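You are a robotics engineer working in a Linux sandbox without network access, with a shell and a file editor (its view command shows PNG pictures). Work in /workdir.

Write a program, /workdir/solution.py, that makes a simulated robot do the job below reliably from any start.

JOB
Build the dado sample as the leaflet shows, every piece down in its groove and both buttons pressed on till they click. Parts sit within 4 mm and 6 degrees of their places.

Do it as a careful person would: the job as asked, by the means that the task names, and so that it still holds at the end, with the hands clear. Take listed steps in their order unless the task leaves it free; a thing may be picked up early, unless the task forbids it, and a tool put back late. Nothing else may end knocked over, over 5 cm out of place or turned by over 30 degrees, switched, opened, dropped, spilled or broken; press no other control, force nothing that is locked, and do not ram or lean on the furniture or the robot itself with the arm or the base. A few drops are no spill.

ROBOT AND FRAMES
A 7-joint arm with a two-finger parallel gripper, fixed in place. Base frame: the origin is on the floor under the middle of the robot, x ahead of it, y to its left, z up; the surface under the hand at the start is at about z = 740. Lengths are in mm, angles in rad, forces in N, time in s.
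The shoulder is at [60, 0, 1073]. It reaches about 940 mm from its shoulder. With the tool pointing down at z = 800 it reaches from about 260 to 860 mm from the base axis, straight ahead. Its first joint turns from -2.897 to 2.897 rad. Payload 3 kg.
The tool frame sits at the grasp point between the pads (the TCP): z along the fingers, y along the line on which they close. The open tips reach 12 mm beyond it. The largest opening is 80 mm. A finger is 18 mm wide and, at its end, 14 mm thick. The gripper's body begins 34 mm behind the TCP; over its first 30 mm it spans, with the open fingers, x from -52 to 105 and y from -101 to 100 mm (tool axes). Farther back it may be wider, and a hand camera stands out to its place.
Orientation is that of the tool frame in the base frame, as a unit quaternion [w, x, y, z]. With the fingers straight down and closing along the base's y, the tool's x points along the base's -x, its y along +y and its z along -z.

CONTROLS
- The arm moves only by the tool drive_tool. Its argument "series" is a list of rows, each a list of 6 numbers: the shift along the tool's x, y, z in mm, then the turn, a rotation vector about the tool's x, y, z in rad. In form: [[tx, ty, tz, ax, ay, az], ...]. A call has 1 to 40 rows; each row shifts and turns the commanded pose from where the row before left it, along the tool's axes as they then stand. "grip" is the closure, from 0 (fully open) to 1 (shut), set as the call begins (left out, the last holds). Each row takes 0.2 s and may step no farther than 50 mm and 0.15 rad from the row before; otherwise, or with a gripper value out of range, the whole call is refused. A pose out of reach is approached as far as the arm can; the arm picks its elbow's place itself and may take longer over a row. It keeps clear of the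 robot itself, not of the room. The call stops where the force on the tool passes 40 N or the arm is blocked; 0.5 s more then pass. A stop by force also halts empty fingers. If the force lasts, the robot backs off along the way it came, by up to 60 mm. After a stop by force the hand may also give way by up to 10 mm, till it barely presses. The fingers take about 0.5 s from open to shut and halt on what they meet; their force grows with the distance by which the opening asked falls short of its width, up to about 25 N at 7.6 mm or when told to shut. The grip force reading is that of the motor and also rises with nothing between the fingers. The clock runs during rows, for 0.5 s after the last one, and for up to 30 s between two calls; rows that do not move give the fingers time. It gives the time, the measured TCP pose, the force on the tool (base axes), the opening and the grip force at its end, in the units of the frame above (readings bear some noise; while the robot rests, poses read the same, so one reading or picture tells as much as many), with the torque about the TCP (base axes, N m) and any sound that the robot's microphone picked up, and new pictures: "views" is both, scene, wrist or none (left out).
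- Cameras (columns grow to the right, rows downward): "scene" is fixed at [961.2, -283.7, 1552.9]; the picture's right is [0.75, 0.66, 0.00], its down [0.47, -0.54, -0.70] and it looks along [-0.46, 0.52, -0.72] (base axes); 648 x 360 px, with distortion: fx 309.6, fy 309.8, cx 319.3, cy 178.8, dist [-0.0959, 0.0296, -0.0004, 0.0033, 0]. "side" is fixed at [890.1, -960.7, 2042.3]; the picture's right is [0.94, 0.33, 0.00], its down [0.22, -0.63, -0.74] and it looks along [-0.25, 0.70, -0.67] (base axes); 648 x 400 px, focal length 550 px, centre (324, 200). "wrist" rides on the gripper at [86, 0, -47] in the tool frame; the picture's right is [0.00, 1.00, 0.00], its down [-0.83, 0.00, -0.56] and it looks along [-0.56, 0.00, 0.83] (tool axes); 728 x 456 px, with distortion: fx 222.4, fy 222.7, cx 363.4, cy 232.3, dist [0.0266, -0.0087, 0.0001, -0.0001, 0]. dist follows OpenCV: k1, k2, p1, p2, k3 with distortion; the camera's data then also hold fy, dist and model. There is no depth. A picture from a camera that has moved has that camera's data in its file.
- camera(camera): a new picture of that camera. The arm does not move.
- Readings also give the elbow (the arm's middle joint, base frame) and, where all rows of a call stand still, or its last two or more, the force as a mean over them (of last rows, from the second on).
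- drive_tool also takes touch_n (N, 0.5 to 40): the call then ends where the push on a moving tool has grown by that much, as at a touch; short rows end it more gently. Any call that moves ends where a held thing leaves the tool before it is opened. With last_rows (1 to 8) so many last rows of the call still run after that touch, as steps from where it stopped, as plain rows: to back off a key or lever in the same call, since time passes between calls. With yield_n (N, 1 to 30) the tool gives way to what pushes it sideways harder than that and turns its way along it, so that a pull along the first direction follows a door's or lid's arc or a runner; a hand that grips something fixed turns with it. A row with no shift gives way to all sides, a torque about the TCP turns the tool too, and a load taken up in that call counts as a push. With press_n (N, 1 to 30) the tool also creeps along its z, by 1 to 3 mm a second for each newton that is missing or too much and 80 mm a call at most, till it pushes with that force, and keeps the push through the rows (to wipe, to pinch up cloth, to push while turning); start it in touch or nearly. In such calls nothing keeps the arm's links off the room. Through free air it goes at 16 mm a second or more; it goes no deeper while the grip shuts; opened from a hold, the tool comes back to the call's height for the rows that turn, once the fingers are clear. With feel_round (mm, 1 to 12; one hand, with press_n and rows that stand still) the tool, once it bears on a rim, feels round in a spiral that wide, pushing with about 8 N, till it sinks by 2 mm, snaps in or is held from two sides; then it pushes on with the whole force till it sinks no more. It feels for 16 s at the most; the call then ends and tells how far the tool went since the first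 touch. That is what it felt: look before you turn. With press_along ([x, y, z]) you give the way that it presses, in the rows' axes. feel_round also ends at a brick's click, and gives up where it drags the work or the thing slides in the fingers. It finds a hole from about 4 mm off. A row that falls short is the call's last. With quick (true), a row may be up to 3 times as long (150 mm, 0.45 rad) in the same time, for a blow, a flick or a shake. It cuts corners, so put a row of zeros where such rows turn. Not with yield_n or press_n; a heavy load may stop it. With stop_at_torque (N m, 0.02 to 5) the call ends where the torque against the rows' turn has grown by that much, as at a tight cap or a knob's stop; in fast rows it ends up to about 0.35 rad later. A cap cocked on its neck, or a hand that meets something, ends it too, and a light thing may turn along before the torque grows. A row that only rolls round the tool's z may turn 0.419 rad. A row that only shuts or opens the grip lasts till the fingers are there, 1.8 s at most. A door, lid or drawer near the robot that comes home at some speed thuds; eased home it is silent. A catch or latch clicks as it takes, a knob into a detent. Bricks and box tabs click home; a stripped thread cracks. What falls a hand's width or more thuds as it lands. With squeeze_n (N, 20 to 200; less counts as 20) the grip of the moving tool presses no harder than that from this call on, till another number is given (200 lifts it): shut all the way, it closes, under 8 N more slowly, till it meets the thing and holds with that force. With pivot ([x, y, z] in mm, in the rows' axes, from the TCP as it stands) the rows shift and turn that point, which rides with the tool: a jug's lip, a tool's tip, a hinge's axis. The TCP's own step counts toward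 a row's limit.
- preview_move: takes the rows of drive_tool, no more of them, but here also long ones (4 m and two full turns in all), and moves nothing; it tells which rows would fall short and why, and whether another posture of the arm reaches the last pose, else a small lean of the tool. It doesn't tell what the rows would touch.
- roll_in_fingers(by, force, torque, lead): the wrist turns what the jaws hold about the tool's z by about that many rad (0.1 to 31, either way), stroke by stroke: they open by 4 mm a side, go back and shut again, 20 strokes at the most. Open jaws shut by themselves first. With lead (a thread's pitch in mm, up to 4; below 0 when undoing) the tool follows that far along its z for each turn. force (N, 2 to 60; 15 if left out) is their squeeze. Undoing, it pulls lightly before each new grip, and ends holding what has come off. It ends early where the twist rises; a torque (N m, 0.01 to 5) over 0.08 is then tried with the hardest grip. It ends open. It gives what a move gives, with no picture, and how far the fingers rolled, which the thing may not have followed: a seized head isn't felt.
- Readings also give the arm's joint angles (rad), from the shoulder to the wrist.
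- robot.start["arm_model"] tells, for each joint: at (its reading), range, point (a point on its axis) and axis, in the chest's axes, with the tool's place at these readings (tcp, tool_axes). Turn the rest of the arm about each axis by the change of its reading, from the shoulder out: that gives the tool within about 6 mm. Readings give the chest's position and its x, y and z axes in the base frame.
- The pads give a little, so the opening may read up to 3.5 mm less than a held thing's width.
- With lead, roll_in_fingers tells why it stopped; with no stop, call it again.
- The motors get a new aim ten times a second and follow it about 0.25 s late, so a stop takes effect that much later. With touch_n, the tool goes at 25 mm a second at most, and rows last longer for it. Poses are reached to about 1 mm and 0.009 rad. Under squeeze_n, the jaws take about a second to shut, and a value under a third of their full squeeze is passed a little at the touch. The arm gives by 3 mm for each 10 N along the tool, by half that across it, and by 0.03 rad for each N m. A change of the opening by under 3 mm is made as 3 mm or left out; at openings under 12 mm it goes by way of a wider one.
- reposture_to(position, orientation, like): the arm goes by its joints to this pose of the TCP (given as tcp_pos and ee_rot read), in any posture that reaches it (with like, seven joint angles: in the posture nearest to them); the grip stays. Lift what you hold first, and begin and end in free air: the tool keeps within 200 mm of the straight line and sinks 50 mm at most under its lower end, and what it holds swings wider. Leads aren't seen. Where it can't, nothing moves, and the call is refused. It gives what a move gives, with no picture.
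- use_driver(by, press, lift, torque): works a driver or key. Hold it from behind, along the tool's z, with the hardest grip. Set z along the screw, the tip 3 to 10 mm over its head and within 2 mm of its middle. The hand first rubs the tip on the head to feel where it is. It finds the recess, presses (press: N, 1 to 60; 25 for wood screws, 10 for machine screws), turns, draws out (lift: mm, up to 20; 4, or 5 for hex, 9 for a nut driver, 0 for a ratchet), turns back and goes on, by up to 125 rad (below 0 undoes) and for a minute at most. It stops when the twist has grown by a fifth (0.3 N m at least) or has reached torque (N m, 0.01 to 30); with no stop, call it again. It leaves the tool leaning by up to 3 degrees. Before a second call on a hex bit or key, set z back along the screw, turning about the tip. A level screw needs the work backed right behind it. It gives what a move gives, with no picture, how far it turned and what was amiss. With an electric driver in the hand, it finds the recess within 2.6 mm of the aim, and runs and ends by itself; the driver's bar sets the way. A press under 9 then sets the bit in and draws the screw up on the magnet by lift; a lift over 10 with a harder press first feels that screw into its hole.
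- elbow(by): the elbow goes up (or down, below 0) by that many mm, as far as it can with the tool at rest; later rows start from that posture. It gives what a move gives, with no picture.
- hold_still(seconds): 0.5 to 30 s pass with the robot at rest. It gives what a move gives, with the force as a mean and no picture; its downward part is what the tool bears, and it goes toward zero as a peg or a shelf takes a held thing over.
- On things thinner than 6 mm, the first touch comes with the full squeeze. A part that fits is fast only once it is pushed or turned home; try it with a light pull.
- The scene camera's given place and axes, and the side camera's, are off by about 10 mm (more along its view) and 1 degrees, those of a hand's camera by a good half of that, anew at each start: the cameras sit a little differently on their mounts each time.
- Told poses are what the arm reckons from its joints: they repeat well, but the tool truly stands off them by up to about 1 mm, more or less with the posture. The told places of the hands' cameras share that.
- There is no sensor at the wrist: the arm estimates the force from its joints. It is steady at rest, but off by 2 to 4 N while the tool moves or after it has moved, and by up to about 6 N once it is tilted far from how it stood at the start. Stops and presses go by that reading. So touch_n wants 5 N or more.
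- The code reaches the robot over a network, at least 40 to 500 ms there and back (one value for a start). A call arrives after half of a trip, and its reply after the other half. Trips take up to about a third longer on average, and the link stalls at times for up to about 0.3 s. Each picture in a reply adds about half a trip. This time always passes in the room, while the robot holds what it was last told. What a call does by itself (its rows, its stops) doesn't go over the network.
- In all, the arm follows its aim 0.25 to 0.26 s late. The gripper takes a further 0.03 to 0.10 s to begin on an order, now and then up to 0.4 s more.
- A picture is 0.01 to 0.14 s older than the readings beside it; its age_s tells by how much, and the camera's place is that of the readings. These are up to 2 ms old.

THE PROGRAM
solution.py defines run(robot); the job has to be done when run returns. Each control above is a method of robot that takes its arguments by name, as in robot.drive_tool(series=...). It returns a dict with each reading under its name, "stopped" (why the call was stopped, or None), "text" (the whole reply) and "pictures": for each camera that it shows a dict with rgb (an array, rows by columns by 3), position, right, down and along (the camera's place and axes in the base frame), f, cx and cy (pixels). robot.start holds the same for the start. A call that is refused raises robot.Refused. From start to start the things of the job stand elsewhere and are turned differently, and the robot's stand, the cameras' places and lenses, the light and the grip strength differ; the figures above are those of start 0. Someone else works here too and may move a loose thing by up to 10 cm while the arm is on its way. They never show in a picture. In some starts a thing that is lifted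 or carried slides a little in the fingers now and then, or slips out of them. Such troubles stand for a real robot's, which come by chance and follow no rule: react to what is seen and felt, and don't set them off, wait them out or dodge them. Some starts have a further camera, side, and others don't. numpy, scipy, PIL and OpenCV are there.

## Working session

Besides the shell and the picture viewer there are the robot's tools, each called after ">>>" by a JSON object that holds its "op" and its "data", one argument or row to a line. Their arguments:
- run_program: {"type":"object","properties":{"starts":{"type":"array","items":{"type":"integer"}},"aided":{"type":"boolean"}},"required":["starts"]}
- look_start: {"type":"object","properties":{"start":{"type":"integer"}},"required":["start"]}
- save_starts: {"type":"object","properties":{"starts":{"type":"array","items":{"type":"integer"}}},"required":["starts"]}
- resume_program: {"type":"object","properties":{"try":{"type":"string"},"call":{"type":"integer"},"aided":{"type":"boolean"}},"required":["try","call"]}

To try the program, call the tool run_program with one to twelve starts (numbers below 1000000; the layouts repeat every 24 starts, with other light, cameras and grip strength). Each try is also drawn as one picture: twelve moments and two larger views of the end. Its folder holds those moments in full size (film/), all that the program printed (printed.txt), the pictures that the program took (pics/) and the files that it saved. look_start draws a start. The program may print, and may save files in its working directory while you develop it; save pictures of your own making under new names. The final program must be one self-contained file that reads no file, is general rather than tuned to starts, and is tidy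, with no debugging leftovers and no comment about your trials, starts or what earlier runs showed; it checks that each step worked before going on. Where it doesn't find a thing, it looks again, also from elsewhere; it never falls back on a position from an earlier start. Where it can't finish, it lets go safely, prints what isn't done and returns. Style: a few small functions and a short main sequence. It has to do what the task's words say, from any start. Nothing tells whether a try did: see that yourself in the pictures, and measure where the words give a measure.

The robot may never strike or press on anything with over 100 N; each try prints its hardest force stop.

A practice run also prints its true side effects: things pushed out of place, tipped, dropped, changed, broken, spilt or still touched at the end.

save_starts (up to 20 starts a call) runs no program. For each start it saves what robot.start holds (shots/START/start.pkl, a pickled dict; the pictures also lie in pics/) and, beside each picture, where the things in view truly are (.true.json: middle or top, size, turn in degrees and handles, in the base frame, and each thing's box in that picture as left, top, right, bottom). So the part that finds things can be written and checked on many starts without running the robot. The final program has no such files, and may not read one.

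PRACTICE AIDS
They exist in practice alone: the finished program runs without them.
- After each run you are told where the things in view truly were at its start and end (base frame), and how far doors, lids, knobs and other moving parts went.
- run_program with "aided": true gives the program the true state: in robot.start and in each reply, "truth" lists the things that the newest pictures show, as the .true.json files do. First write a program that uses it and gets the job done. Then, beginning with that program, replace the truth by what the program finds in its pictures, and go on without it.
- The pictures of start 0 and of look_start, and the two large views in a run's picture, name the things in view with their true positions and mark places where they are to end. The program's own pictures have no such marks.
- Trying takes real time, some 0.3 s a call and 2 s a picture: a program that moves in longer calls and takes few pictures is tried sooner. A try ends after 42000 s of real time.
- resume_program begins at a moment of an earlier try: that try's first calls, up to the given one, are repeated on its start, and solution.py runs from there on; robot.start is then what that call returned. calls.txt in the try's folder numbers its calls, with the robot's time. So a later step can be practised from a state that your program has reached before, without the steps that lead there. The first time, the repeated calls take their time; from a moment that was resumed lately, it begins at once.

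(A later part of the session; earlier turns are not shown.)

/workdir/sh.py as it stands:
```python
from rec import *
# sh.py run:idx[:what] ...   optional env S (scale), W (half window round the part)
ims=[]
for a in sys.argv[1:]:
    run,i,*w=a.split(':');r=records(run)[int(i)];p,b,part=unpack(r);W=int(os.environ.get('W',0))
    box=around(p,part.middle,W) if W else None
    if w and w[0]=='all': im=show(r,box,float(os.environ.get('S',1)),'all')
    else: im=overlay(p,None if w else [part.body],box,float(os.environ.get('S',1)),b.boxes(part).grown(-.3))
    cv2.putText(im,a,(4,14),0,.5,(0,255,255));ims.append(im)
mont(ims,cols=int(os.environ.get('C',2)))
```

>>> {"op": "run_program", "data": {
  "starts": [79,80,81,82,83,84,85,86,87,88,89,90]
}}

```text
start 79: the program ran to its end; ended at 1894 s after 1216 calls; force stops 0; side effects: none; picture: runs/044_start79/film.png
truly, at the start (base frame, mm): beadboard middle [145.0, 590.0, 813.0], turned -45.0 degrees; beadboard middle [188.0, 633.0, 813.0], turned -45.0 degrees; beadboard middle [230.0, 675.0, 813.0], turned -45.0 degrees; beadboard middle [272.0, 718.0, 813.0], turned -45.0 degrees; fluted post middle [98.0, 571.0, 841.0], turned 99.0 degrees; plinth block middle [41.0, 711.0, 783.0], turned -23.0 degrees; beadboard middle [520.0, 216.0, 813.0], turned -45.0 degrees; beadboard middle [562.0, 258.0, 813.0], turned -45.0 degrees; beadboard middle [605.0, 300.0, 813.0], turned -45.0 degrees; beadboard middle [647.0, 343.0, 813.0], turned -45.0 degrees; fluted post middle [648.0, 410.0, 841.0], turned -54.0 degrees; plinth block middle [481.0, 134.0, 771.0], turned -61.0 degrees; skirting board middle [409.0, 479.0, 776.0], turned -45.0 degrees; shoe moulding middle [378.0, 448.0,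 761.0], turned -45.0 degrees; grooved top rail middle [366.0, 399.0, 766.0], turned 134.0 degrees; chair rail middle [302.0, 373.0, 761.0], turned -45.0 degrees
truly, at the end (base frame, mm): beadboard middle [435.0, 584.0, 831.0], turned -45.0 degrees; beadboard middle [410.0, 609.0, 831.0], turned -45.0 degrees; beadboard middle [537.0, 482.0, 831.0], turned -46.0 degrees; beadboard middle [385.0, 634.0, 831.0], turned -45.0 degrees; fluted post middle [364.0, 655.0, 849.0], turned 135.0 degrees; plinth block middle [345.0, 635.0, 803.0], turned -45.0 degrees; beadboard middle [511.0, 508.0, 831.0], turned -44.0 degrees; beadboard middle [485.0, 534.0, 831.0], turned -45.0 degrees; beadboard middle [563.0, 455.0, 831.0], turned -45.0 degrees; beadboard middle [460.0, 559.0, 831.0], turned -45.0 degrees; fluted post middle [584.0, 435.0, 849.0], turned -45.0 degrees; plinth block middle [565.0, 415.0, 803.0], turned -45.0 degrees; skirting board middle [463.0, 533.0, 796.0], turned -45.0 degrees; shoe moulding middle [451.0, 520.0, 786.0], turned -45.0 degrees; grooved top rail middle [475.0, 545.0, 896.0], turned 135.0 degrees; chair rail middle [471.0, 542.0, 919.0], turned -45.0 degrees
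Trying again: the beadboard doesn't come up
Trying again: the beadboard doesn't come up
Trying again: the beadboard doesn't come up
Trying again: the top rail doesn't come up
The sample is built and both buttons have clicked.

start 80: the program ran to its end; ended at 2104 s after 1452 calls; force stops 0; side effects: none; picture: runs/044_start80/film.png
truly, at the start (base frame, mm): beadboard middle [428.0, 378.0, 813.0], turned -45.0 degrees; beadboard middle [470.0, 421.0, 813.0], turned -45.0 degrees; beadboard middle [513.0, 463.0, 813.0], turned -45.0 degrees; beadboard middle [555.0, 505.0, 813.0], turned -45.0 degrees; fluted post middle [344.0, 486.0, 841.0], turned 46.0 degrees; plinth block middle [396.0, 327.0, 783.0], turned 87.0 degrees; beadboard middle [803.0, 3.0, 813.0], turned -45.0 degrees; beadboard middle [845.0, 46.0, 813.0], turned -45.0 degrees; beadboard middle [887.0, 88.0, 813.0], turned -45.0 degrees; beadboard middle [930.0, 131.0, 813.0], turned -45.0 degrees; fluted post middle [959.0, -37.0, 841.0], turned 161.0 degrees; plinth block middle [762.0, 71.0, 783.0], turned -106.0 degrees; skirting board middle [692.0, 267.0, 776.0], turned -45.0 degrees; shoe moulding middle [660.0, 236.0, 761.0], turned -45.0 degrees; grooved top rail middle [627.0, 202.0, 766.0], turned -45.0 degrees; chair rail middle [614.0, 128.0, 761.0], turned 134.0 degrees
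truly, at the end (base frame, mm): beadboard middle [718.0, 372.0, 831.0], turned -45.0 degrees; beadboard middle [692.0, 397.0, 831.0], turned -45.0 degrees; beadboard middle [845.0, 244.0, 831.0], turned -45.0 degrees; beadboard middle [667.0, 422.0, 831.0], turned -45.0 degrees; fluted post middle [646.0, 443.0, 849.0], turned -45.0 degrees; plinth block middle [627.0, 423.0, 803.0], turned 135.0 degrees; beadboard middle [768.0, 321.0, 831.0], turned -45.0 degrees; beadboard middle [819.0, 270.0, 831.0], turned -45.0 degrees; beadboard middle [794.0, 295.0, 831.0], turned -46.0 degrees; beadboard middle [743.0, 346.0, 831.0], turned -45.0 degrees; fluted post middle [867.0, 222.0, 849.0], turned 135.0 degrees; plinth block middle [848.0, 203.0, 803.0], turned 135.0 degrees; skirting board middle [746.0, 321.0, 796.0], turned -45.0 degrees; shoe moulding middle [733.0, 308.0, 786.0], turned -45.0 degrees; grooved top rail middle [756.0, 333.0, 896.0], turned -45.0 degrees; chair rail middle [754.0, 328.0, 919.0], turned -45.0 degrees
Trying again: the beadboard doesn't go in
Trying again: stopped in row 4: the held thing left the tool; the commanded pose is now the measured one
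The sample is built and both buttons have clicked.

start 81: the program ran to its end; ended at 1980 s after 1035 calls; force stops 0; side effects: none; picture: runs/044_start81/film.png
truly, at the start (base frame, mm): beadboard middle [449.0, -286.0, 813.0], turned -135.0 degrees; beadboard middle [492.0, -329.0, 813.0], turned -135.0 degrees; beadboard middle [534.0, -371.0, 813.0], turned -135.0 degrees; beadboard middle [576.0, -413.0, 813.0], turned -135.0 degrees; fluted post middle [706.0, -274.0, 829.0], turned 65.0 degrees; plinth block middle [685.0, -216.0, 755.0], turned -140.0 degrees; beadboard middle [75.0, -661.0, 813.0], turned -135.0 degrees; beadboard middle [117.0, -704.0, 813.0], turned -135.0 degrees; beadboard middle [159.0, -746.0, 813.0], turned -135.0 degrees; beadboard middle [202.0, -788.0, 813.0], turned -135.0 degrees; fluted post middle [55.0, -543.0, 829.0], turned -45.0 degrees; plinth block middle [373.0, -799.0, 755.0], turned -22.0 degrees; skirting board middle [338.0, -550.0, 776.0], turned -135.0 degrees; shoe moulding middle [307.0, -519.0, 761.0], turned -135.0 degrees; grooved top rail middle [273.0, -485.0, 766.0], turned -135.0 degrees; chair rail middle [231.0, -443.0, 761.0], turned -135.0 degrees
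truly, at the end (base frame, mm): beadboard middle [443.0, -576.0, 831.0], turned -135.0 degrees; beadboard middle [468.0, -551.0, 831.0], turned -135.0 degrees; beadboard middle [315.0, -704.0, 831.0], turned -135.0 degrees; beadboard middle [493.0, -526.0, 831.0], turned -135.0 degrees; fluted post middle [514.0, -505.0, 849.0], turned 45.0 degrees; plinth block middle [274.0, -706.0, 803.0], turned -135.0 degrees; beadboard middle [367.0, -652.0, 831.0], turned -135.0 degrees; beadboard middle [392.0, -626.0, 831.0], turned -135.0 degrees; beadboard middle [341.0, -678.0, 831.0], turned -135.0 degrees; beadboard middle [417.0, -601.0, 831.0], turned -135.0 degrees; fluted post middle [293.0, -725.0, 849.0], turned -135.0 degrees; plinth block middle [494.0, -485.0, 803.0], turned 45.0 degrees; skirting board middle [391.0, -604.0, 796.0], turned -135.0 degrees; shoe moulding middle [379.0, -592.0, 786.0], turned -135.0 degrees; grooved top rail middle [404.0, -615.0, 896.0], turned -135.0 degrees; chair rail middle [400.0, -612.0, 919.0], turned -135.0 degrees
The sample is built and both buttons have clicked.

start 82: the program ran to its end; ended at 1633 s after 1077 calls; force stops 0; side effects: none; picture: runs/044_start82/film.png
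truly, at the start (base frame, mm): beadboard middle [145.0, 520.0, 813.0], turned -45.0 degrees; beadboard middle [187.0, 562.0, 813.0], turned -45.0 degrees; beadboard middle [230.0, 605.0, 813.0], turned -45.0 degrees; beadboard middle [272.0, 647.0, 813.0], turned -45.0 degrees; fluted post middle [168.0, 759.0, 841.0], turned 6.0 degrees; plinth block middle [54.0, 725.0, 748.0], turned 61.0 degrees; beadboard middle [520.0, 145.0, 813.0], turned -45.0 degrees; beadboard middle [562.0, 187.0, 813.0], turned -45.0 degrees; beadboard middle [605.0, 230.0, 813.0], turned -45.0 degrees; beadboard middle [647.0, 272.0, 813.0], turned -45.0 degrees; fluted post middle [576.0, 53.0, 841.0], turned -75.0 degrees; plinth block middle [724.0, 375.0, 748.0], turned 96.0 degrees; skirting board middle [409.0, 409.0, 776.0], turned -45.0 degrees; shoe moulding middle [378.0, 378.0, 761.0], turned -45.0 degrees; grooved top rail middle [344.0, 344.0, 766.0], turned -45.0 degrees; chair rail middle [235.0, 324.0, 758.0], turned -51.0 degrees
truly, at the end (base frame, mm): beadboard middle [435.0, 512.0, 831.0], turned -44.0 degrees; beadboard middle [410.0, 538.0, 831.0], turned -44.0 degrees; beadboard middle [563.0, 385.0, 831.0], turned -45.0 degrees; beadboard middle [385.0, 563.0, 831.0], turned -45.0 degrees; fluted post middle [364.0, 584.0, 849.0], turned -45.0 degrees; plinth block middle [565.0, 344.0, 803.0], turned -45.0 degrees; beadboard middle [511.0, 437.0, 831.0], turned -45.0 degrees; beadboard middle [486.0, 462.0, 831.0], turned -45.0 degrees; beadboard middle [537.0, 411.0, 831.0], turned -45.0 degrees; beadboard middle [461.0, 487.0, 831.0], turned -45.0 degrees; fluted post middle [584.0, 364.0, 849.0], turned 135.0 degrees; plinth block middle [344.0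, 565.0, 803.0], turned 135.0 degrees; skirting board middle [463.0, 462.0, 796.0], turned -45.0 degrees; shoe moulding middle [451.0, 450.0, 786.0], turned -45.0 degrees; grooved top rail middle [473.0, 475.0, 896.0], turned 135.0 degrees; chair rail middle [470.0, 471.0, 919.0], turned -45.0 degrees
Trying again: the held thing left the tool; the commanded pose is now the measured one
The sample is built and both buttons have clicked.

start 83: the program ran to its end; ended at 2324 s after 1403 calls; force stops 0; side effects: none; picture: runs/044_start83/film.png
truly, at the start (base frame, mm): beadboard middle [286.0, 378.0, 813.0], turned -45.0 degrees; beadboard middle [329.0, 421.0, 813.0], turned -45.0 degrees; beadboard middle [371.0, 463.0, 813.0], turned -45.0 degrees; beadboard middle [414.0, 505.0, 813.0], turned -45.0 degrees; fluted post middle [103.0, 581.0, 758.0], turned -43.0 degrees; plinth block middle [163.0, 422.0, 783.0], turned -139.0 degrees; beadboard middle [661.0, 3.0, 813.0], turned -45.0 degrees; beadboard middle [704.0, 46.0, 813.0], turned -45.0 degrees; beadboard middle [746.0, 88.0, 813.0], turned -45.0 degrees; beadboard middle [788.0, 131.0, 813.0], turned -45.0 degrees; fluted post middle [963.0, 51.0, 829.0], turned 7.0 degrees; plinth block middle [760.0, 324.0, 771.0], turned 81.0 degrees; skirting board middle [550.0, 267.0, 776.0], turned -45.0 degrees; shoe moulding middle [519.0, 236.0, 761.0], turned -45.0 degrees; grooved top rail middle [485.0, 202.0, 766.0], turned -45.0 degrees; chair rail middle [391.0, 186.0, 761.0], turned 131.0 degrees
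truly, at the end (base frame, mm): beadboard middle [601.0, 346.0, 831.0], turned -45.0 degrees; beadboard middle [551.0, 397.0, 831.0], turned -45.0 degrees; beadboard middle [705.0, 243.0, 831.0], turned -45.0 degrees; beadboard middle [526.0, 422.0, 831.0], turned -45.0 degrees; fluted post middle [505.0, 443.0, 849.0], turned 135.0 degrees; plinth block middle [706.0, 203.0, 803.0], turned -45.0 degrees; beadboard middle [627.0, 321.0, 831.0], turned -45.0 degrees; beadboard middle [677.0, 271.0, 831.0], turned -44.0 degrees; beadboard middle [576.0, 372.0, 831.0], turned -45.0 degrees; beadboard middle [652.0, 296.0, 831.0], turned -45.0 degrees; fluted post middle [726.0, 222.0, 849.0], turned -45.0 degrees; plinth block middle [486.0, 423.0, 803.0], turned 135.0 degrees; skirting board middle [605.0, 320.0, 796.0], turned -45.0 degrees; shoe moulding middle [592.0, 308.0, 786.0], turned -45.0 degrees; grooved top rail middle [615.0, 333.0, 896.0], turned -45.0 degrees; chair rail middle [612.0, 329.0, 919.0], turned -45.0 degrees
Trying again: a button won't stand up
The sample is built and both buttons have clicked.

start 84: the program ran to its end; ended at 1677 s after 1121 calls; force stops 0; side effects: none; picture: runs/044_start84/film.png
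truly, at the start (base frame, mm): beadboard middle [357.0, 378.0, 813.0], turned -45.0 degrees; beadboard middle [400.0, 421.0, 813.0], turned -45.0 degrees; beadboard middle [442.0, 463.0, 813.0], turned -45.0 degrees; beadboard middle [484.0, 506.0, 813.0], turned -45.0 degrees; fluted post middle [199.0, 606.0, 755.0], turned 62.0 degrees; plinth block middle [415.0, 559.0, 783.0], turned 127.0 degrees; beadboard middle [732.0, 4.0, 813.0], turned -45.0 degrees; beadboard middle [774.0, 46.0, 813.0], turned -45.0 degrees; beadboard middle [817.0, 88.0, 813.0], turned -45.0 degrees; beadboard middle [859.0, 131.0, 813.0], turned -45.0 degrees; fluted post middle [899.0, 73.0, 841.0], turned -35.0 degrees; plinth block middle [753.0, 107.0, 783.0], turned -26.0 degrees; skirting board middle [621.0, 267.0, 776.0], turned -45.0 degrees; shoe moulding middle [590.0, 236.0, 761.0], turned -45.0 degrees; grooved top rail middle [556.0, 202.0, 766.0], turned -45.0 degrees; chair rail middle [514.0, 161.0, 761.0], turned -45.0 degrees
truly, at the end (base frame, mm): beadboard middle [649.0, 370.0, 831.0], turned -45.0 degrees; beadboard middle [623.0, 395.0, 831.0], turned -45.0 degrees; beadboard middle [776.0, 243.0, 831.0], turned -45.0 degrees; beadboard middle [598.0, 421.0, 831.0], turned -45.0 degrees; fluted post middle [576.0, 443.0, 849.0], turned -45.0 degrees; plinth block middle [557.0, 423.0, 803.0], turned 135.0 degrees; beadboard middle [724.0, 294.0, 831.0], turned -45.0 degrees; beadboard middle [699.0, 319.0, 831.0], turned -45.0 degrees; beadboard middle [750.0, 269.0, 831.0], turned -45.0 degrees; beadboard middle [674.0, 345.0, 831.0], turned -45.0 degrees; fluted post middle [796.0, 222.0, 849.0], turned -45.0 degrees; plinth block middle [777.0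, 203.0, 803.0], turned 135.0 degrees; skirting board middle [675.0, 320.0, 796.0], turned -45.0 degrees; shoe moulding middle [662.0, 309.0, 786.0], turned -45.0 degrees; grooved top rail middle [686.0, 334.0, 896.0], turned -45.0 degrees; chair rail middle [683.0, 329.0, 919.0], turned -45.0 degrees
Trying again: stopped in row 8: the held thing left the tool; the commanded pose is now the measured one
Trying again: the held thing left the tool; the commanded pose is now the measured one
Trying again: stopped in row 3: the held thing left the tool; the commanded pose is now the measured one
The sample is built and both buttons have clicked.

start 85: the program ran to its end; ended at 1752 s after 953 calls; force stops 0; side effects: none; picture: runs/044_start85/film.png
truly, at the start (base frame, mm): beadboard middle [286.0, 378.0, 813.0], turned -45.0 degrees; beadboard middle [329.0, 421.0, 813.0], turned -45.0 degrees; beadboard middle [371.0, 463.0, 813.0], turned -45.0 degrees; beadboard middle [414.0, 505.0, 813.0], turned -45.0 degrees; fluted post middle [194.0, 502.0, 841.0], turned 178.0 degrees; plinth block middle [296.0, 324.0, 783.0], turned -145.0 degrees; beadboard middle [661.0, 3.0, 813.0], turned -45.0 degrees; beadboard middle [704.0, 46.0, 813.0], turned -45.0 degrees; beadboard middle [746.0, 88.0, 813.0], turned -45.0 degrees; beadboard middle [788.0, 131.0, 813.0], turned -45.0 degrees; fluted post middle [892.0, 145.0, 841.0], turned 89.0 degrees; plinth block middle [944.0, 26.0, 771.0], turned -79.0 degrees; skirting board middle [550.0, 267.0, 776.0], turned -45.0 degrees; shoe moulding middle [519.0, 236.0, 761.0], turned -45.0 degrees; grooved top rail middle [485.0, 202.0, 766.0], turned -45.0 degrees; chair rail middle [427.0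, 128.0, 755.0], turned -45.0 degrees
truly, at the end (base frame, mm): beadboard middle [652.0, 296.0, 831.0], turned -45.0 degrees; beadboard middle [551.0, 397.0, 831.0], turned -45.0 degrees; beadboard middle [678.0, 270.0, 831.0], turned -45.0 degrees; beadboard middle [526.0, 422.0, 831.0], turned -45.0 degrees; fluted post middle [505.0, 443.0, 849.0], turned 135.0 degrees; plinth block middle [486.0, 423.0, 803.0], turned 135.0 degrees; beadboard middle [626.0, 321.0, 831.0], turned -45.0 degrees; beadboard middle [704.0, 243.0, 831.0], turned -45.0 degrees; beadboard middle [576.0, 371.0, 831.0], turned -45.0 degrees; beadboard middle [601.0, 346.0, 831.0], turned -45.0 degrees; fluted post middle [726.0, 222.0, 849.0], turned 135.0 degrees; plinth block middle [707.0, 203.0, 803.0], turned -45.0 degrees; skirting board middle [604.0, 320.0, 796.0], turned -45.0 degrees; shoe moulding middle [593.0, 308.0, 786.0], turned -45.0 degrees; grooved top rail middle [616.0, 331.0, 896.0], turned 135.0 degrees; chair rail middle [612.0, 329.0, 919.0], turned -45.0 degrees
The sample is built and both buttons have clicked.

start 86: the program ran to its end; ended at 1442 s after 946 calls; force stops 0; side effects: none; picture: runs/044_start86/film.png
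truly, at the start (base frame, mm): beadboard middle [322.0, 343.0, 813.0], turned -45.0 degrees; beadboard middle [364.0, 385.0, 813.0], turned -45.0 degrees; beadboard middle [407.0, 428.0, 813.0], turned -45.0 degrees; beadboard middle [449.0, 470.0, 813.0], turned -45.0 degrees; fluted post middle [252.0, 662.0, 755.0], turned -120.0 degrees; plinth block middle [484.0, 535.0, 783.0], turned -92.0 degrees; beadboard middle [697.0, -32.0, 813.0], turned -45.0 degrees; beadboard middle [739.0, 11.0, 813.0], turned -45.0 degrees; beadboard middle [781.0, 53.0, 813.0], turned -45.0 degrees; beadboard middle [824.0, 95.0, 813.0], turned -45.0 degrees; fluted post middle [853.0, -144.0, 829.0], turned 94.0 degrees; plinth block middle [851.0, 40.0, 783.0], turned 148.0 degrees; skirting board middle [585.0, 232.0, 776.0], turned -45.0 degrees; shoe moulding middle [554.0, 201.0, 761.0], turned -45.0 degrees; grooved top rail middle [520.0, 167.0, 766.0], turned -45.0 degrees; chair rail middle [498.0, 60.0, 759.0], turned 130.0 degrees
truly, at the end (base frame, mm): beadboard middle [613.0, 335.0, 831.0], turned -45.0 degrees; beadboard middle [588.0, 360.0, 831.0], turned -45.0 degrees; beadboard middle [714.0, 234.0, 831.0], turned -45.0 degrees; beadboard middle [561.0, 386.0, 831.0], turned -45.0 degrees; fluted post middle [540.0, 407.0, 849.0], turned -45.0 degrees; plinth block middle [521.0, 388.0, 803.0], turned 135.0 degrees; beadboard middle [688.0, 259.0, 831.0], turned -45.0 degrees; beadboard middle [663.0, 285.0, 831.0], turned -45.0 degrees; beadboard middle [740.0, 208.0, 831.0], turned -45.0 degrees; beadboard middle [638.0, 309.0, 831.0], turned -45.0 degrees; fluted post middle [761.0, 187.0, 849.0], turned 135.0 degrees; plinth block middle [742.0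, 168.0, 803.0], turned -45.0 degrees; skirting board middle [640.0, 285.0, 796.0], turned -45.0 degrees; shoe moulding middle [628.0, 273.0, 786.0], turned -45.0 degrees; grooved top rail middle [650.0, 297.0, 896.0], turned -45.0 degrees; chair rail middle [647.0, 294.0, 919.0], turned -45.0 degrees
The sample is built and both buttons have clicked.

start 87: the program ran to its end; ended at 1636 s after 1076 calls; force stops 0; side effects: none; picture: runs/044_start87/film.png
truly, at the start (base frame, mm): beadboard middle [286.0, 520.0, 813.0], turned -45.0 degrees; beadboard middle [329.0, 562.0, 813.0], turned -45.0 degrees; beadboard middle [371.0, 604.0, 813.0], turned -45.0 degrees; beadboard middle [414.0, 647.0, 813.0], turned -45.0 degrees; fluted post middle [213.0, 701.0, 829.0], turned -108.0 degrees; plinth block middle [497.0, 660.0, 783.0], turned 170.0 degrees; beadboard middle [661.0, 145.0, 813.0], turned -45.0 degrees; beadboard middle [704.0, 187.0, 813.0], turned -45.0 degrees; beadboard middle [746.0, 230.0, 813.0], turned -45.0 degrees; beadboard middle [788.0, 272.0, 813.0], turned -45.0 degrees; fluted post middle [891.0, 100.0, 829.0], turned 33.0 degrees; plinth block middle [941.0, 163.0, 771.0], turned -4.0 degrees; skirting board middle [550.0, 409.0, 776.0], turned -45.0 degrees; shoe moulding middle [519.0, 377.0, 761.0], turned -45.0 degrees; grooved top rail middle [485.0, 344.0, 766.0], turned -45.0 degrees; chair rail middle [443.0, 302.0, 761.0], turned -45.0 degrees
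truly, at the end (base frame, mm): beadboard middle [576.0, 513.0, 831.0], turned -45.0 degrees; beadboard middle [551.0, 538.0, 831.0], turned -45.0 degrees; beadboard middle [705.0, 385.0, 831.0], turned -45.0 degrees; beadboard middle [526.0, 563.0, 831.0], turned -45.0 degrees; fluted post middle [505.0, 584.0, 849.0], turned 135.0 degrees; plinth block middle [486.0, 564.0, 803.0], turned 135.0 degrees; beadboard middle [678.0, 411.0, 831.0], turned -44.0 degrees; beadboard middle [627.0, 463.0, 831.0], turned -45.0 degrees; beadboard middle [652.0, 437.0, 831.0], turned -45.0 degrees; beadboard middle [602.0, 488.0, 831.0], turned -45.0 degrees; fluted post middle [726.0, 364.0, 849.0], turned -46.0 degrees; plinth block middle [706.0, 344.0, 803.0], turned 135.0 degrees; skirting board middle [605.0, 462.0, 796.0], turned -45.0 degrees; shoe moulding middle [593.0, 449.0, 786.0], turned -45.0 degrees; grooved top rail middle [615.0, 475.0, 896.0], turned -45.0 degrees; chair rail middle [613.0, 471.0, 919.0], turned -45.0 degrees
The sample is built and both buttons have clicked.

start 88: the program ran to its end; ended at 1716 s after 1152 calls; force stops 0; side effects: none; picture: runs/044_start88/film.png
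truly, at the start (base frame, mm): beadboard middle [216.0, 449.0, 813.0], turned -45.0 degrees; beadboard middle [258.0, 491.0, 813.0], turned -45.0 degrees; beadboard middle [301.0, 534.0, 813.0], turned -45.0 degrees; beadboard middle [343.0, 576.0, 813.0], turned -45.0 degrees; fluted post middle [307.0, 716.0, 841.0], turned 53.0 degrees; plinth block middle [141.0, 490.0, 783.0], turned 90.0 degrees; beadboard middle [590.0, 74.0, 813.0], turned -45.0 degrees; beadboard middle [633.0, 117.0, 813.0], turned -45.0 degrees; beadboard middle [675.0, 159.0, 813.0], turned -45.0 degrees; beadboard middle [718.0, 202.0, 813.0], turned -45.0 degrees; fluted post middle [873.0, 323.0, 758.0], turned -41.0 degrees; plinth block middle [764.0, 121.0, 783.0], turned -91.0 degrees; skirting board middle [479.0, 338.0, 776.0], turned -45.0 degrees; shoe moulding middle [448.0, 307.0, 761.0], turned -45.0 degrees; grooved top rail middle [414.0, 273.0, 766.0], turned -45.0 degrees; chair rail middle [373.0, 231.0, 761.0], turned -45.0 degrees
truly, at the end (base frame, mm): beadboard middle [506.0, 441.0, 831.0], turned -45.0 degrees; beadboard middle [481.0, 466.0, 831.0], turned -45.0 degrees; beadboard middle [634.0, 314.0, 831.0], turned -45.0 degrees; beadboard middle [455.0, 492.0, 831.0], turned -46.0 degrees; fluted post middle [435.0, 513.0, 849.0], turned 135.0 degrees; plinth block middle [416.0, 494.0, 803.0], turned -45.0 degrees; beadboard middle [582.0, 366.0, 831.0], turned -45.0 degrees; beadboard middle [557.0, 391.0, 831.0], turned -45.0 degrees; beadboard middle [608.0, 340.0, 831.0], turned -46.0 degrees; beadboard middle [532.0, 416.0, 831.0], turned -45.0 degrees; fluted post middle [655.0, 293.0, 849.0], turned 135.0 degrees; plinth block middle [636.0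, 274.0, 803.0], turned 135.0 degrees; skirting board middle [534.0, 391.0, 796.0], turned -45.0 degrees; shoe moulding middle [522.0, 379.0, 786.0], turned -45.0 degrees; grooved top rail middle [545.0, 403.0, 896.0], turned -45.0 degrees; chair rail middle [542.0, 400.0, 919.0], turned -45.0 degrees
Trying again: stopped in row 7: the held thing left the tool; the commanded pose is now the measured one
Trying again: the beadboard doesn't come up
The sample is built and both buttons have clicked.

start 89: the program ran to its end; ended at 2394 s after 1469 calls; force stops 0; side effects: none; picture: runs/044_start89/film.png
truly, at the start (base frame, mm): beadboard middle [570.0, 115.0, 813.0], turned -90.0 degrees; beadboard middle [630.0, 115.0, 813.0], turned -90.0 degrees; beadboard middle [690.0, 115.0, 813.0], turned -90.0 degrees; beadboard middle [750.0, 115.0, 813.0], turned -90.0 degrees; fluted post middle [642.0, 248.0, 841.0], turned 37.0 degrees; plinth block middle [787.0, 265.0, 783.0], turned -103.0 degrees; beadboard middle [570.0, -415.0, 813.0], turned -90.0 degrees; beadboard middle [630.0, -415.0, 813.0], turned -90.0 degrees; beadboard middle [690.0, -415.0, 813.0], turned -90.0 degrees; beadboard middle [750.0, -415.0, 813.0], turned -90.0 degrees; fluted post middle [563.0, -702.0, 758.0], turned 18.0 degrees; plinth block middle [523.0, -526.0, 783.0], turned 139.0 degrees; skirting board middle [678.0, -150.0, 776.0], turned -90.0 degrees; shoe moulding middle [634.0, -150.0, 761.0], turned -90.0 degrees; grooved top rail middle [586.0, -150.0, 766.0], turned -90.0 degrees; chair rail middle [527.0, -150.0, 761.0], turned -90.0 degrees
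truly, at the end (base frame, mm): beadboard middle [771.0, -95.0, 831.0], turned -90.0 degrees; beadboard middle [771.0, -59.0, 831.0], turned -90.0 degrees; beadboard middle [771.0, -202.0, 831.0], turned -90.0 degrees; beadboard middle [771.0, -24.0, 831.0], turned -90.0 degrees; fluted post middle [771.0, 6.0, 849.0], turned 90.0 degrees; plinth block middle [744.0, 6.0, 803.0], turned -90.0 degrees; beadboard middle [770.0, -239.0, 831.0], turned -89.0 degrees; beadboard middle [771.0, -166.0, 831.0], turned -90.0 degrees; beadboard middle [771.0, -276.0, 831.0], turned -90.0 degrees; beadboard middle [771.0, -131.0, 831.0], turned -90.0 degrees; fluted post middle [770.0, -306.0, 849.0], turned 89.0 degrees; plinth block middle [743.0, -306.0, 803.0], turned 90.0 degrees; skirting board middle [754.0, -151.0, 796.0], turned -90.0 degrees; shoe moulding middle [737.0, -150.0, 786.0], turned -90.0 degrees; grooved top rail middle [771.0, -149.0, 896.0], turned -90.0 degrees; chair rail middle [766.0, -150.0, 919.0], turned -90.0 degrees
Trying again: the button doesn't go in
The sample is built and both buttons have clicked.

start 90: the program ran to its end; ended at 2588 s after 1519 calls; force stops 0; side effects: none; picture: runs/044_start90/film.png
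truly, at the start (base frame, mm): beadboard middle [286.0, 520.0, 813.0], turned -45.0 degrees; beadboard middle [329.0, 562.0, 813.0], turned -45.0 degrees; beadboard middle [371.0, 604.0, 813.0], turned -45.0 degrees; beadboard middle [414.0, 647.0, 813.0], turned -45.0 degrees; fluted post middle [195.0, 698.0, 829.0], turned 164.0 degrees; plinth block middle [290.0, 718.0, 783.0], turned 18.0 degrees; beadboard middle [661.0, 145.0, 813.0], turned -45.0 degrees; beadboard middle [704.0, 187.0, 813.0], turned -45.0 degrees; beadboard middle [746.0, 230.0, 813.0], turned -45.0 degrees; beadboard middle [788.0, 272.0, 813.0], turned -45.0 degrees; fluted post middle [818.0, 91.0, 841.0], turned -133.0 degrees; plinth block middle [670.0, 264.0, 783.0], turned -25.0 degrees; skirting board middle [550.0, 409.0, 776.0], turned -45.0 degrees; shoe moulding middle [519.0, 377.0, 761.0], turned -45.0 degrees; grooved top rail middle [485.0, 344.0, 766.0], turned -45.0 degrees; chair rail middle [443.0, 302.0, 761.0], turned -45.0 degrees
truly, at the end (base frame, mm): beadboard middle [576.0, 513.0, 831.0], turned -45.0 degrees; beadboard middle [551.0, 538.0, 831.0], turned -45.0 degrees; beadboard middle [677.0, 411.0, 831.0], turned -45.0 degrees; beadboard middle [526.0, 563.0, 831.0], turned -45.0 degrees; fluted post middle [505.0, 584.0, 849.0], turned 135.0 degrees; plinth block middle [486.0, 565.0, 803.0], turned 135.0 degrees; beadboard middle [652.0, 437.0, 831.0], turned -45.0 degrees; beadboard middle [627.0, 463.0, 831.0], turned -45.0 degrees; beadboard middle [704.0, 385.0, 831.0], turned -45.0 degrees; beadboard middle [601.0, 488.0, 831.0], turned -45.0 degrees; fluted post middle [725.0, 363.0, 849.0], turned 135.0 degrees; plinth block middle [706.0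, 344.0, 803.0], turned 135.0 degrees; skirting board middle [604.0, 462.0, 796.0], turned -45.0 degrees; shoe moulding middle [592.0, 449.0, 786.0], turned -45.0 degrees; grooved top rail middle [615.0, 474.0, 896.0], turned 135.0 degrees; chair rail middle [612.0, 471.0, 919.0], turned -45.0 degrees
Trying again: the top rail doesn't get to its place
The sample is built and both buttons have clicked.
```

```bash
cd /workdir; f=runs/044_start90/log.txt; n=$(grep -n "Trying again" $f | head -1 | cut -d: -f1); sed -n "$((n-42)),$((n+12))p" $f | cut -c1-140; echo ======; f=runs/044_start83/log.txt; n=$(grep -n "Trying again" $f | head -1 | cut -d: -f1); sed -n "$((n-45)),$((n+22))p" $f | grep -v " down \| grip " | cut -c1-130
```

```text
1888 1585 #115 held top r 0.40 [0.1 -0.0 0.6|0 -15 -0] 0.38/0.56/0.40 0.32/0.49/0.33 0.38/0.59/0.40 17.5 [0.2 -0.0 0.5|0 -19 -0] base 0.23 [
1895 1591    floor top r [-8.5 0.1 0.3|1 0 -0] True
1900 1595    plan top r lean -63/27 gap 12.0/12.0 at [54.  0. 20.] w24 @(-1,-0,144) tilt 0 yaw 180
1907 1607 #116 hover top r 0.02 0.04 [0.6 1.3 -0.4|-6 0 13]
1927 1635 #119 locate top r 2.4 @(266,-40,30) tilt 90 yaw -90 moved 208.2
1948 1661 #122 locate top r 2.3 @(266,-40,30) tilt 90 yaw 90 moved 0.7
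1948 1661    plan top r lean 20/-70 gap 4.4/12.0 at [54. -7. 14.] w28 VIA @(265,-200,154) tilt 90 yaw -0
1986 1671 #123 hover top r 0.52 0.49 [0.0 -0.0 0.0|0 0 0]
1989 1677    down top r [-0.6 -0.1 -0.9|1 1 -1] None 39.7
1991 1678    grip top r [-0.6 -0.1 -0.9|1 1 -1] 27.7 24.4
2003 1689 #124 held top r 0.42 [0.2 -0.1 0.7|0 -11 -0] 0.39/0.63/0.42 0.25/0.41/0.27 0.43/0.62/0.46 18.0 [0.1 -0.0 1.4|0 -7 -0] base 0.23 [0
2011 1696    floor top r [-8.6 -0.2 0.3|-0 4 0] True
2015 1700    plan top r lean -63/27 gap 12.0/12.0 at [54.  0. 20.] w24 @(-1,-0,144) tilt 0 yaw 180
2023 1712 #125 hover top r 0.03 0.07 [0.5 1.8 -0.8|-9 -11 19]
2044 1740 #128 locate top r 2.3 @(256,-39,30) tilt 90 yaw 93 moved 208.9
2059 1766 #131 locate top r 2.2 @(256,-40,30) tilt 90 yaw 93 moved 0.5
2060 1766    plan top r lean 20/-70 gap 4.5/12.0 at [54. -7. 14.] w28 VIA @(265,-200,154) tilt 90 yaw -0
2064 1774 #132 hover top r 0.52 0.47 [-0.0 -0.0 0.0|0 0 0]
2067 1780    down top r [-0.4 0.2 0.1|3 -0 -0] None 39.7
2069 1781    grip top r [-0.5 0.2 -0.0|-3 5 -3] 27.7 23.8
2082 1792 #133 held top r 0.39 [0.4 -0.1 0.9|0 -14 -0] 0.36/0.60/0.39 0.19/0.29/0.21 0.42/0.58/0.45 18.3 [0.2 -0.0 1.8|0 -8 -0] base 0.22 [0
2090 1800    floor top r [-8.1 0.7 0.3|4 -0 -3] True
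2094 1804    plan top r lean -63/27 gap 12.0/12.0 at [54.  0. 20.] w24 @(-1,-0,144) tilt 0 yaw 180
2101 1816 #134 hover top r 0.03 0.07 [0.0 1.2 -0.6|-4 -13 11]
2121 1844 #137 locate top r 2.4 @(265,-40,30) tilt 90 yaw -90 moved 207.6
2139 1870 #140 locate top r 2.3 @(265,-40,30) tilt 90 yaw 90 moved 0.5
2139 1870    plan top r lean 20/-70 gap 4.4/12.0 at [54. -7. 14.] w28 VIA @(265,-200,154) tilt 90 yaw -0
2145 1881 #141 hover top r 0.53 0.48 [-0.0 -0.0 0.0|0 0 0]
2148 1887    down top r [-0.1 0.1 -0.1|3 -1 -3] None 47.7
2151 1888    grip top r [-0.2 0.1 -0.0|3 -1 -3] 27.7 24.1
2165 1900 #142 held top r 0.41 [-0.0 0.0 0.6|0 -17 -0] 0.39/0.60/0.41 0.34/0.79/0.38 0.39/0.63/0.41 16.0 [0.2 0.0 0.4|0 -23 0] base 0.20 [0.
2171 1906    floor top r [-8.4 0.4 -0.2|5 -3 0] True
2176 1910    plan top r lean -63/27 gap 12.0/12.0 at [54.  0. 20.] w24 @(-1,-0,144) tilt 0 yaw 180
2183 1922 #143 hover top r 0.04 0.08 [0.8 -1.0 0.6|4 19 -11]
2203 1950 #146 locate top r 2.4 @(266,-40,30) tilt 90 yaw -92 moved 207.9
2222 1976 #149 locate top r 2.3 @(266,-40,30) tilt 90 yaw 88 moved 0.2
2222 1976    plan top r lean 20/-70 gap 4.4/12.0 at [54. -7. 14.] w28 VIA @(265,-200,154) tilt 90 yaw -0
2228 1988 #150 hover top r 0.53 0.50 [0.0 -0.0 0.0|0 0 0]
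2231 1994    down top r [-0.0 -0.0 0.4|-3 6 -1] None 39.7
2233 1995    grip top r [-0.1 -0.0 0.1|-3 6 -1] 27.7 24.0
2247 2006 #151 held top r 0.39 [0.2 -0.1 0.8|0 -15 -0] 0.36/0.63/0.39 0.16/0.30/0.21 0.43/0.62/0.45 6.2 [-0.0 -0.0 1.9|0 -8 -0] base 0.22 [0
2251 2010    floor top r [-8.5 -0.3 0.1|-4 -2 1] True
Trying again: the top rail doesn't get to its place
2261 2025    base  0.29 [-0.1 0.1 -0.0|-0 -0 -0]
2264 2030    base  0.30 [-0.4 0.1 -0.0|-0 -0 -1]
2280 2052 #154 locate top r 2.5 @(266,-40,30) tilt 90 yaw -90 moved 208.5
2296 2078 #157 locate top r 2.3 @(265,-40,30) tilt 90 yaw 90 moved 0.7
2297 2078    plan top r lean 20/-70 gap 4.4/12.0 at [54. -7. 14.] w28 VIA @(265,-200,154) tilt 90 yaw -0
2302 2088 #158 hover top r 0.53 0.49 [0.0 -0.0 0.0|0 0 0]
2304 2096    down top r [-0.5 -0.5 0.3|2 -3 -3] None 39.7
2306 2097    grip top r [-0.6 -0.3 0.3|8 2 0] 27.7 24.0
2316 2108 #159 held top r 0.38 [0.1 0.0 0.7|-0 -16 0] 0.34/0.50/0.38 0.27/0.54/0.28 0.39/0.47/0.43 18.4 [-0.3 0.0 1.7|-0 -5 0] base 0.22 [0.
2321 2114    floor top r [-7.9 -0.3 -0.4|-1 1 3] True
2324 2118    plan top r lean -63/27 gap 12.0/12.0 at [54.  0. 20.] w24 @(-0,0,144) tilt 0 yaw 180
2330 2130 #160 hover top r 0.03 0.06 [-0.3 -0.0 0.6|-1 24 -4]
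======
1913 1555 #110 after chair 0 0.62 [0.0 0.7 0.0|-15 0 -1] 0.62 0.21 0.23 0.10 base 0.43 [-0.3 0.1 0.0|-0 0 -0]
1926 1575 #113 locate butto 3.1 @(-412,-116,9) tilt 0 yaw -85 moved 0.7
1927 1575    plan butto lean 0/-0 gap 3.8/5.0 at [ 0. -0. 17.] w22 @(-156,0,185) tilt 0 yaw 60
1932 1582 #114 hover butto 0.53 0.20 [-0.1 -0.0 0.0|-0 -0 -8]
1949 1601 #115 held butto 0.25 [-0.1 -0.0 -0.5|0 -0 -0] 0.32/0.57/0.25 0.09/0.13/0.09 0.30/0.53/0.23 9.8 [-0.4 0.0 -0.4|-0 -1 -0] 
2010 1624    peck butto 10 [0. 0.] [-0.2 -0.3 12.4|3 -3 3] -> [0.3 -0.1 1.5|3 -3 3] 1.5 True
2025 1637    press  15 [0.3 -1.0 -2.6|4 3 1] [-3.3, -1.8, 0.6] None
2041 1646    press  26 [0.1 -1.2 -1.5|4 -1 1] [-2.5, -2.9, 0.2] snap
2060 1671 #118 locate butto 3.2 @(-283,-295,-3) tilt 180 yaw -63 moved 0.1
2063 1671    plan butto lean -20/43 gap 2.8/2.0 at [ 0. -4.  0.] w22 @(-265,-200,27) tilt 117 yaw -90
2071 1685 #119 hover butto 0.46 0.31 [0.2 -0.0 -0.2|-0 0 -1]
2089 1706 #120 held butto 0.20 [-0.4 -0.0 -0.3|0 -0 -0] 0.26/0.18/0.20 0.13/0.17/0.12 0.38/0.32/0.29 4.0 [-8.9 -0.0 6.0|0 117 0] b
2095 1710    floor butto [-0.3 -0.1 0.3|-3 -1 -4] True
2117 1732 #123 locate butto 2.1 @(-267,-200,29) tilt 45 yaw 158 moved 3.2
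2118 1732    plan butto lean 18/-17 gap 3.4/4.5 at [ 0. -1. 17.] w22 @(4,-156,10) tilt 10 yaw -90
2125 1745 #124 hover butto 0.36 0.26 [0.1 -0.1 0.6|-56 2 -9]
2143 1765 #125 held butto 0.22 [0.3 0.0 0.5|-0 -0 0] 0.38/0.47/0.22 0.21/0.11/0.06 0.43/0.45/0.23 1.3 [-5.4 -0.0 5.8|0 -248 0] bas
2151 1772    floor butto [-0.9 -0.0 2.1|-0 -4 -1] True
2169 1793 #128 locate butto 3.0 @(-2,-154,9) tilt 180 yaw -87 moved 7.7
2174 1793    plan butto lean -20/43 gap 2.6/2.0 at [ 0. -4.  0.] w22 @(-265,-200,27) tilt 117 yaw -90
2186 1815 #129 hover butto 0.37 0.24 [0.7 0.3 -0.4|-0 0 2]
2201 1832 #130 held butto 0.22 [-0.6 0.0 -0.5|0 -0 -0] 0.27/0.21/0.22 0.13/0.16/0.12 0.24/0.21/0.20 10.0 [-2.7 0.0 0.0|-0 184 -0] 
2208 1839    floor butto [-0.1 0.5 -0.0|1 2 -3] True
2229 1861 #133 locate butto 2.1 @(-266,-201,25) tilt 75 yaw -163 moved 2.7
2231 1861    plan butto lean -5/43 gap 3.4/5.2 at [ 0. -9. 13.] w22 @(-4,-156,13) tilt 27 yaw -60
2239 1876 #134 hover butto 0.30 0.21 [-0.1 1.1 0.1|12 -1 -9]
2255 1900 #135 held butto 0.01 [0.1 -0.0 0.1|0 0 0] 0.03/0.02/0.01 0.05/0.04/0.02 0.24/0.13/0.10 2.0 [-4.8 -0.0 -0.9|0 -56 0] base
2260 1906    floor butto [-0.6 1.2 -2.3|4 2 1] True
2283 1928 #138 locate butto 3.2 @(-7,-146,9) tilt 180 yaw 6 moved 10.3
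2288 1928    plan butto lean -20/43 gap 2.8/2.0 at [ 0. -4.  0.] w22 @(-265,-200,27) tilt 117 yaw -90
2296 1944 #139 hover butto 0.39 0.24 [-0.3 0.1 -0.2|-0 -0 -2]
2311 1961 #140 held butto 0.23 [-0.5 -0.0 -0.5|0 -0 0] 0.28/0.22/0.23 0.12/0.18/0.12 0.26/0.22/0.15 2.0 [-8.2 -0.0 1.1|-0 112 0] b
2316 1966    floor butto [0.3 0.5 0.0|-1 -2 1] True
Trying again: a button won't stand up
2323 1975    base  0.35 [-0.4 0.3 0.0|-0 0 -1]
2326 1980    base  0.36 [-0.4 0.1 0.0|-0 0 -1]
2344 2000 #143 locate butto 2.1 @(-265,-200,28) tilt 118 yaw -91 moved 0.9
2345 2000    plan butto lean -9/20 gap 3.5/3.3 at [ 0. -9. 10.] w22 @(-265,-200,27) tilt 90 yaw -90
2351 2014 #144 hover butto 0.43 0.29 [0.2 -0.2 0.1|-8 -7 33]
2363 2028 #145 held butto 0.19 [0.4 0.0 -0.1|-0 0 0] 0.28/0.39/0.19 0.20/0.25/0.16 0.36/0.54/0.26 1.7 [-0.7 -0.0 -1.3|0 193 0] bas
2368 2033    floor butto [-0.5 0.2 -0.6|-1 3 0] True
2388 2056 #148 locate butto 2.0 @(-268,-202,25) tilt 79 yaw -153 moved 3.4
2390 2056    plan butto lean -9/43 gap 3.3/5.2 at [ 0. -9. 13.] w22 @(-4,-156,13) tilt 27 yaw -60
2398 2071 #149 hover butto 0.26 0.14 [-0.3 0.3 0.1|8 29 7]
2419 2086 #150 held butto 0.00 [-0.0 -0.0 -0.0|0 -0 0] -0.03/0.00/0.00 -0.00/0.02/0.01 0.23/0.21/0.13 6.0 [-1.7 -0.0 -3.3|0 83 -0]
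2426 2092    floor butto [-0.0 0.2 -0.6|-4 -0 1] True
2443 2115 #153 locate butto 2.9 @(-8,-159,11) tilt 90 yaw -149 moved 5.1
2455 2115    plan butto lean 0/-0 gap 4.9/2.8 at [ 0. -6. 12.] w22 VIA @(265,-200,27) tilt 90 yaw 90
2462 2132 #154 hover butto 0.49 0.38 [0.1 0.2 0.1|-0 10 -0]
2475 2146 #155 held butto 0.34 [-0.0 0.1 0.1|-0 -0 0] 0.51/0.54/0.34 0.24/0.24/0.16 0.53/0.58/0.36 1.9 [-0.5 0.0 0.4|-0 -26 0] bas
```

```bash
cd /workdir && S=7 C=6 W=16 python sh.py $(for k in 121 122 123 131 132 133; do echo 044_start83:$k; done) $(for k in 121 122 123 131 132 133; do echo 044_start83:$k:none; done) $(for k in 141 142 143 146 147 148; do echo 044_start83:$k; done) $(for k in 141 142 143 146 147 148; do echo 044_start83:$k:none; done); f=runs/044_start83/log.txt; grep -A60 "#155 held" $f | grep -v " down \| grip " | cut -c1-130;  f=runs/044_start90/log.txt; grep " top r" $f | grep "plan\|floor\|locate\|stock\|peck" | cut -c1-130 | sed -n '1,14p;38,70p'
```

```text
2475 2146 #155 held butto 0.34 [-0.0 0.1 0.1|-0 -0 0] 0.51/0.54/0.34 0.24/0.24/0.16 0.53/0.58/0.36 1.9 [-0.5 0.0 0.4|-0 -26 0] bas
2480 2151    floor butto [0.1 -0.7 0.1|0 -4 -3] True
2505 2178 #158 locate butto 1.8 @(265,-200,26) tilt 86 yaw 89 moved 1.3
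2507 2178    plan butto lean -16/43 gap 3.4/5.2 at [ 0. -9. 13.] w22 @(-4,-156,13) tilt 27 yaw -60
2516 2196 #159 hover butto 0.44 0.32 [-0.1 0.3 0.1|-2 4 -2]
2533 2215 #160 held butto 0.27 [-0.1 -0.0 -0.2|0 -0 -0] 0.39/0.32/0.27 0.33/0.21/0.20 0.43/0.33/0.28 5.9 [-1.4 -0.0 2.1|0 -113 -0]
2539 2220    floor butto [0.0 0.0 -0.2|5 3 -1] True
2555 2243 #163 locate butto 2.4 @(-9,-158,9) tilt 0 yaw -56 moved 6.3
2556 2243    plan butto lean 0/0 gap 4.9/5.0 at [ 0.  0. 17.] w22 @(156,0,185) tilt 0 yaw 60
2562 2256 #164 hover butto 0.40 0.31 [0.3 -0.1 0.0|-0 -0 -4]
2582 2280 #165 held butto 0.22 [-0.1 -0.0 -0.6|0 -0 0] 0.29/0.49/0.22 0.04/0.06/0.03 0.28/0.50/0.20 5.9 [1.3 -0.0 0.2|0 -214 0] ba
2593 2291    peck butto 10 [0. 0.] [0.2 0.0 12.0|-0 1 -6] -> [0.5 -0.5 1.3|-1 -4 -8] 1.4 True
2607 2307    press  15 [-0.7 0.6 -2.8|-10 -3 3] [-0.8, -0.6, 0.2] None
2624 2319    press  26 [-0.4 1.0 -1.7|-8 -4 1] [-4.5, -2.6, 1.9] snap
The sample is built and both buttons have clicked.
 212   58    stock top r 2.2 @(-0,-184,14) tilt 0 yaw -180
1649 1331    plan top r lean 0/0 gap 5.4/6.0 at [55.  0. 24.] w24 @(-1,-0,144) tilt 0 yaw -0
1676 1360 #98 locate top r 2.0 @(-27,-199,14) tilt 0 yaw -180 moved 30.4
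1678 1360    plan top r lean 0/0 gap -5.8/6.0 at [55.  0. 24.] w24 @(-1,-0,144) tilt 0 yaw -0 BLOCKED by chai
1701 1393    plan top r []
1744 1446 #104 locate top r 1.9 @(-27,-176,12) tilt 90 yaw -180 moved 6.1
1744 1446    plan top r lean 27/-63 gap 3.8/12.0 at [54. -7. 14.] w28 VIA @(265,-200,154) tilt 90 yaw -0
1780 1489    floor top r [-7.7 -0.1 -0.5|3 -6 -3] True
1785 1493    plan top r lean -63/27 gap 12.0/12.0 at [54.  0. 20.] w24 @(-1,-0,144) tilt 0 yaw 180
1815 1533 #110 locate top r 2.4 @(264,-40,30) tilt 90 yaw 90 moved 207.5
1833 1559 #113 locate top r 2.3 @(264,-41,30) tilt 90 yaw 91 moved 0.5
1834 1559    plan top r lean 20/-70 gap 4.4/12.0 at [54. -7. 14.] w28 VIA @(265,-200,154) tilt 90 yaw -0
1895 1591    floor top r [-8.5 0.1 0.3|1 0 -0] True
1900 1595    plan top r lean -63/27 gap 12.0/12.0 at [54.  0. 20.] w24 @(-1,-0,144) tilt 0 yaw 180
2324 2118    plan top r lean -63/27 gap 12.0/12.0 at [54.  0. 20.] w24 @(-0,0,144) tilt 0 yaw 180
2349 2158 #163 locate top r 2.4 @(264,-40,30) tilt 90 yaw -90 moved 208.2
2366 2184 #166 locate top r 2.4 @(264,-40,30) tilt 90 yaw 90 moved 0.7
2367 2184    plan top r lean 20/-70 gap 4.4/12.0 at [54. -7. 14.] w28 VIA @(265,-200,154) tilt 90 yaw -0
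2396 2220    floor top r [6.9 0.4 1.0|2 4 -2] False
2403 2223    plan top r lean -63/27 gap 12.0/12.0 at [54.  0. 20.] w24 @(-0,0,144) tilt 0 yaw 180
2431 2263 #172 locate top r 1.7 @(265,-200,155) tilt 90 yaw -168 moved 7.4
2431 2263    plan top r lean -63/27 gap 12.0/12.0 at [54.  0. 20.] w24 @(-0,0,144) tilt 0 yaw 180
2484 2326    peck top r 28 [0. 0.] [0.1 0.1 31.0|-2 -5 2] -> [0.1 -0.1 18.6|-3 -6 3] 19.5 False
2504 2338    peck top r 14 [0. 0.] [-0.0 -0.2 16.4|3 -3 2] -> [-0.1 -0.6 0.4|2 7 3] 1.3 True
```

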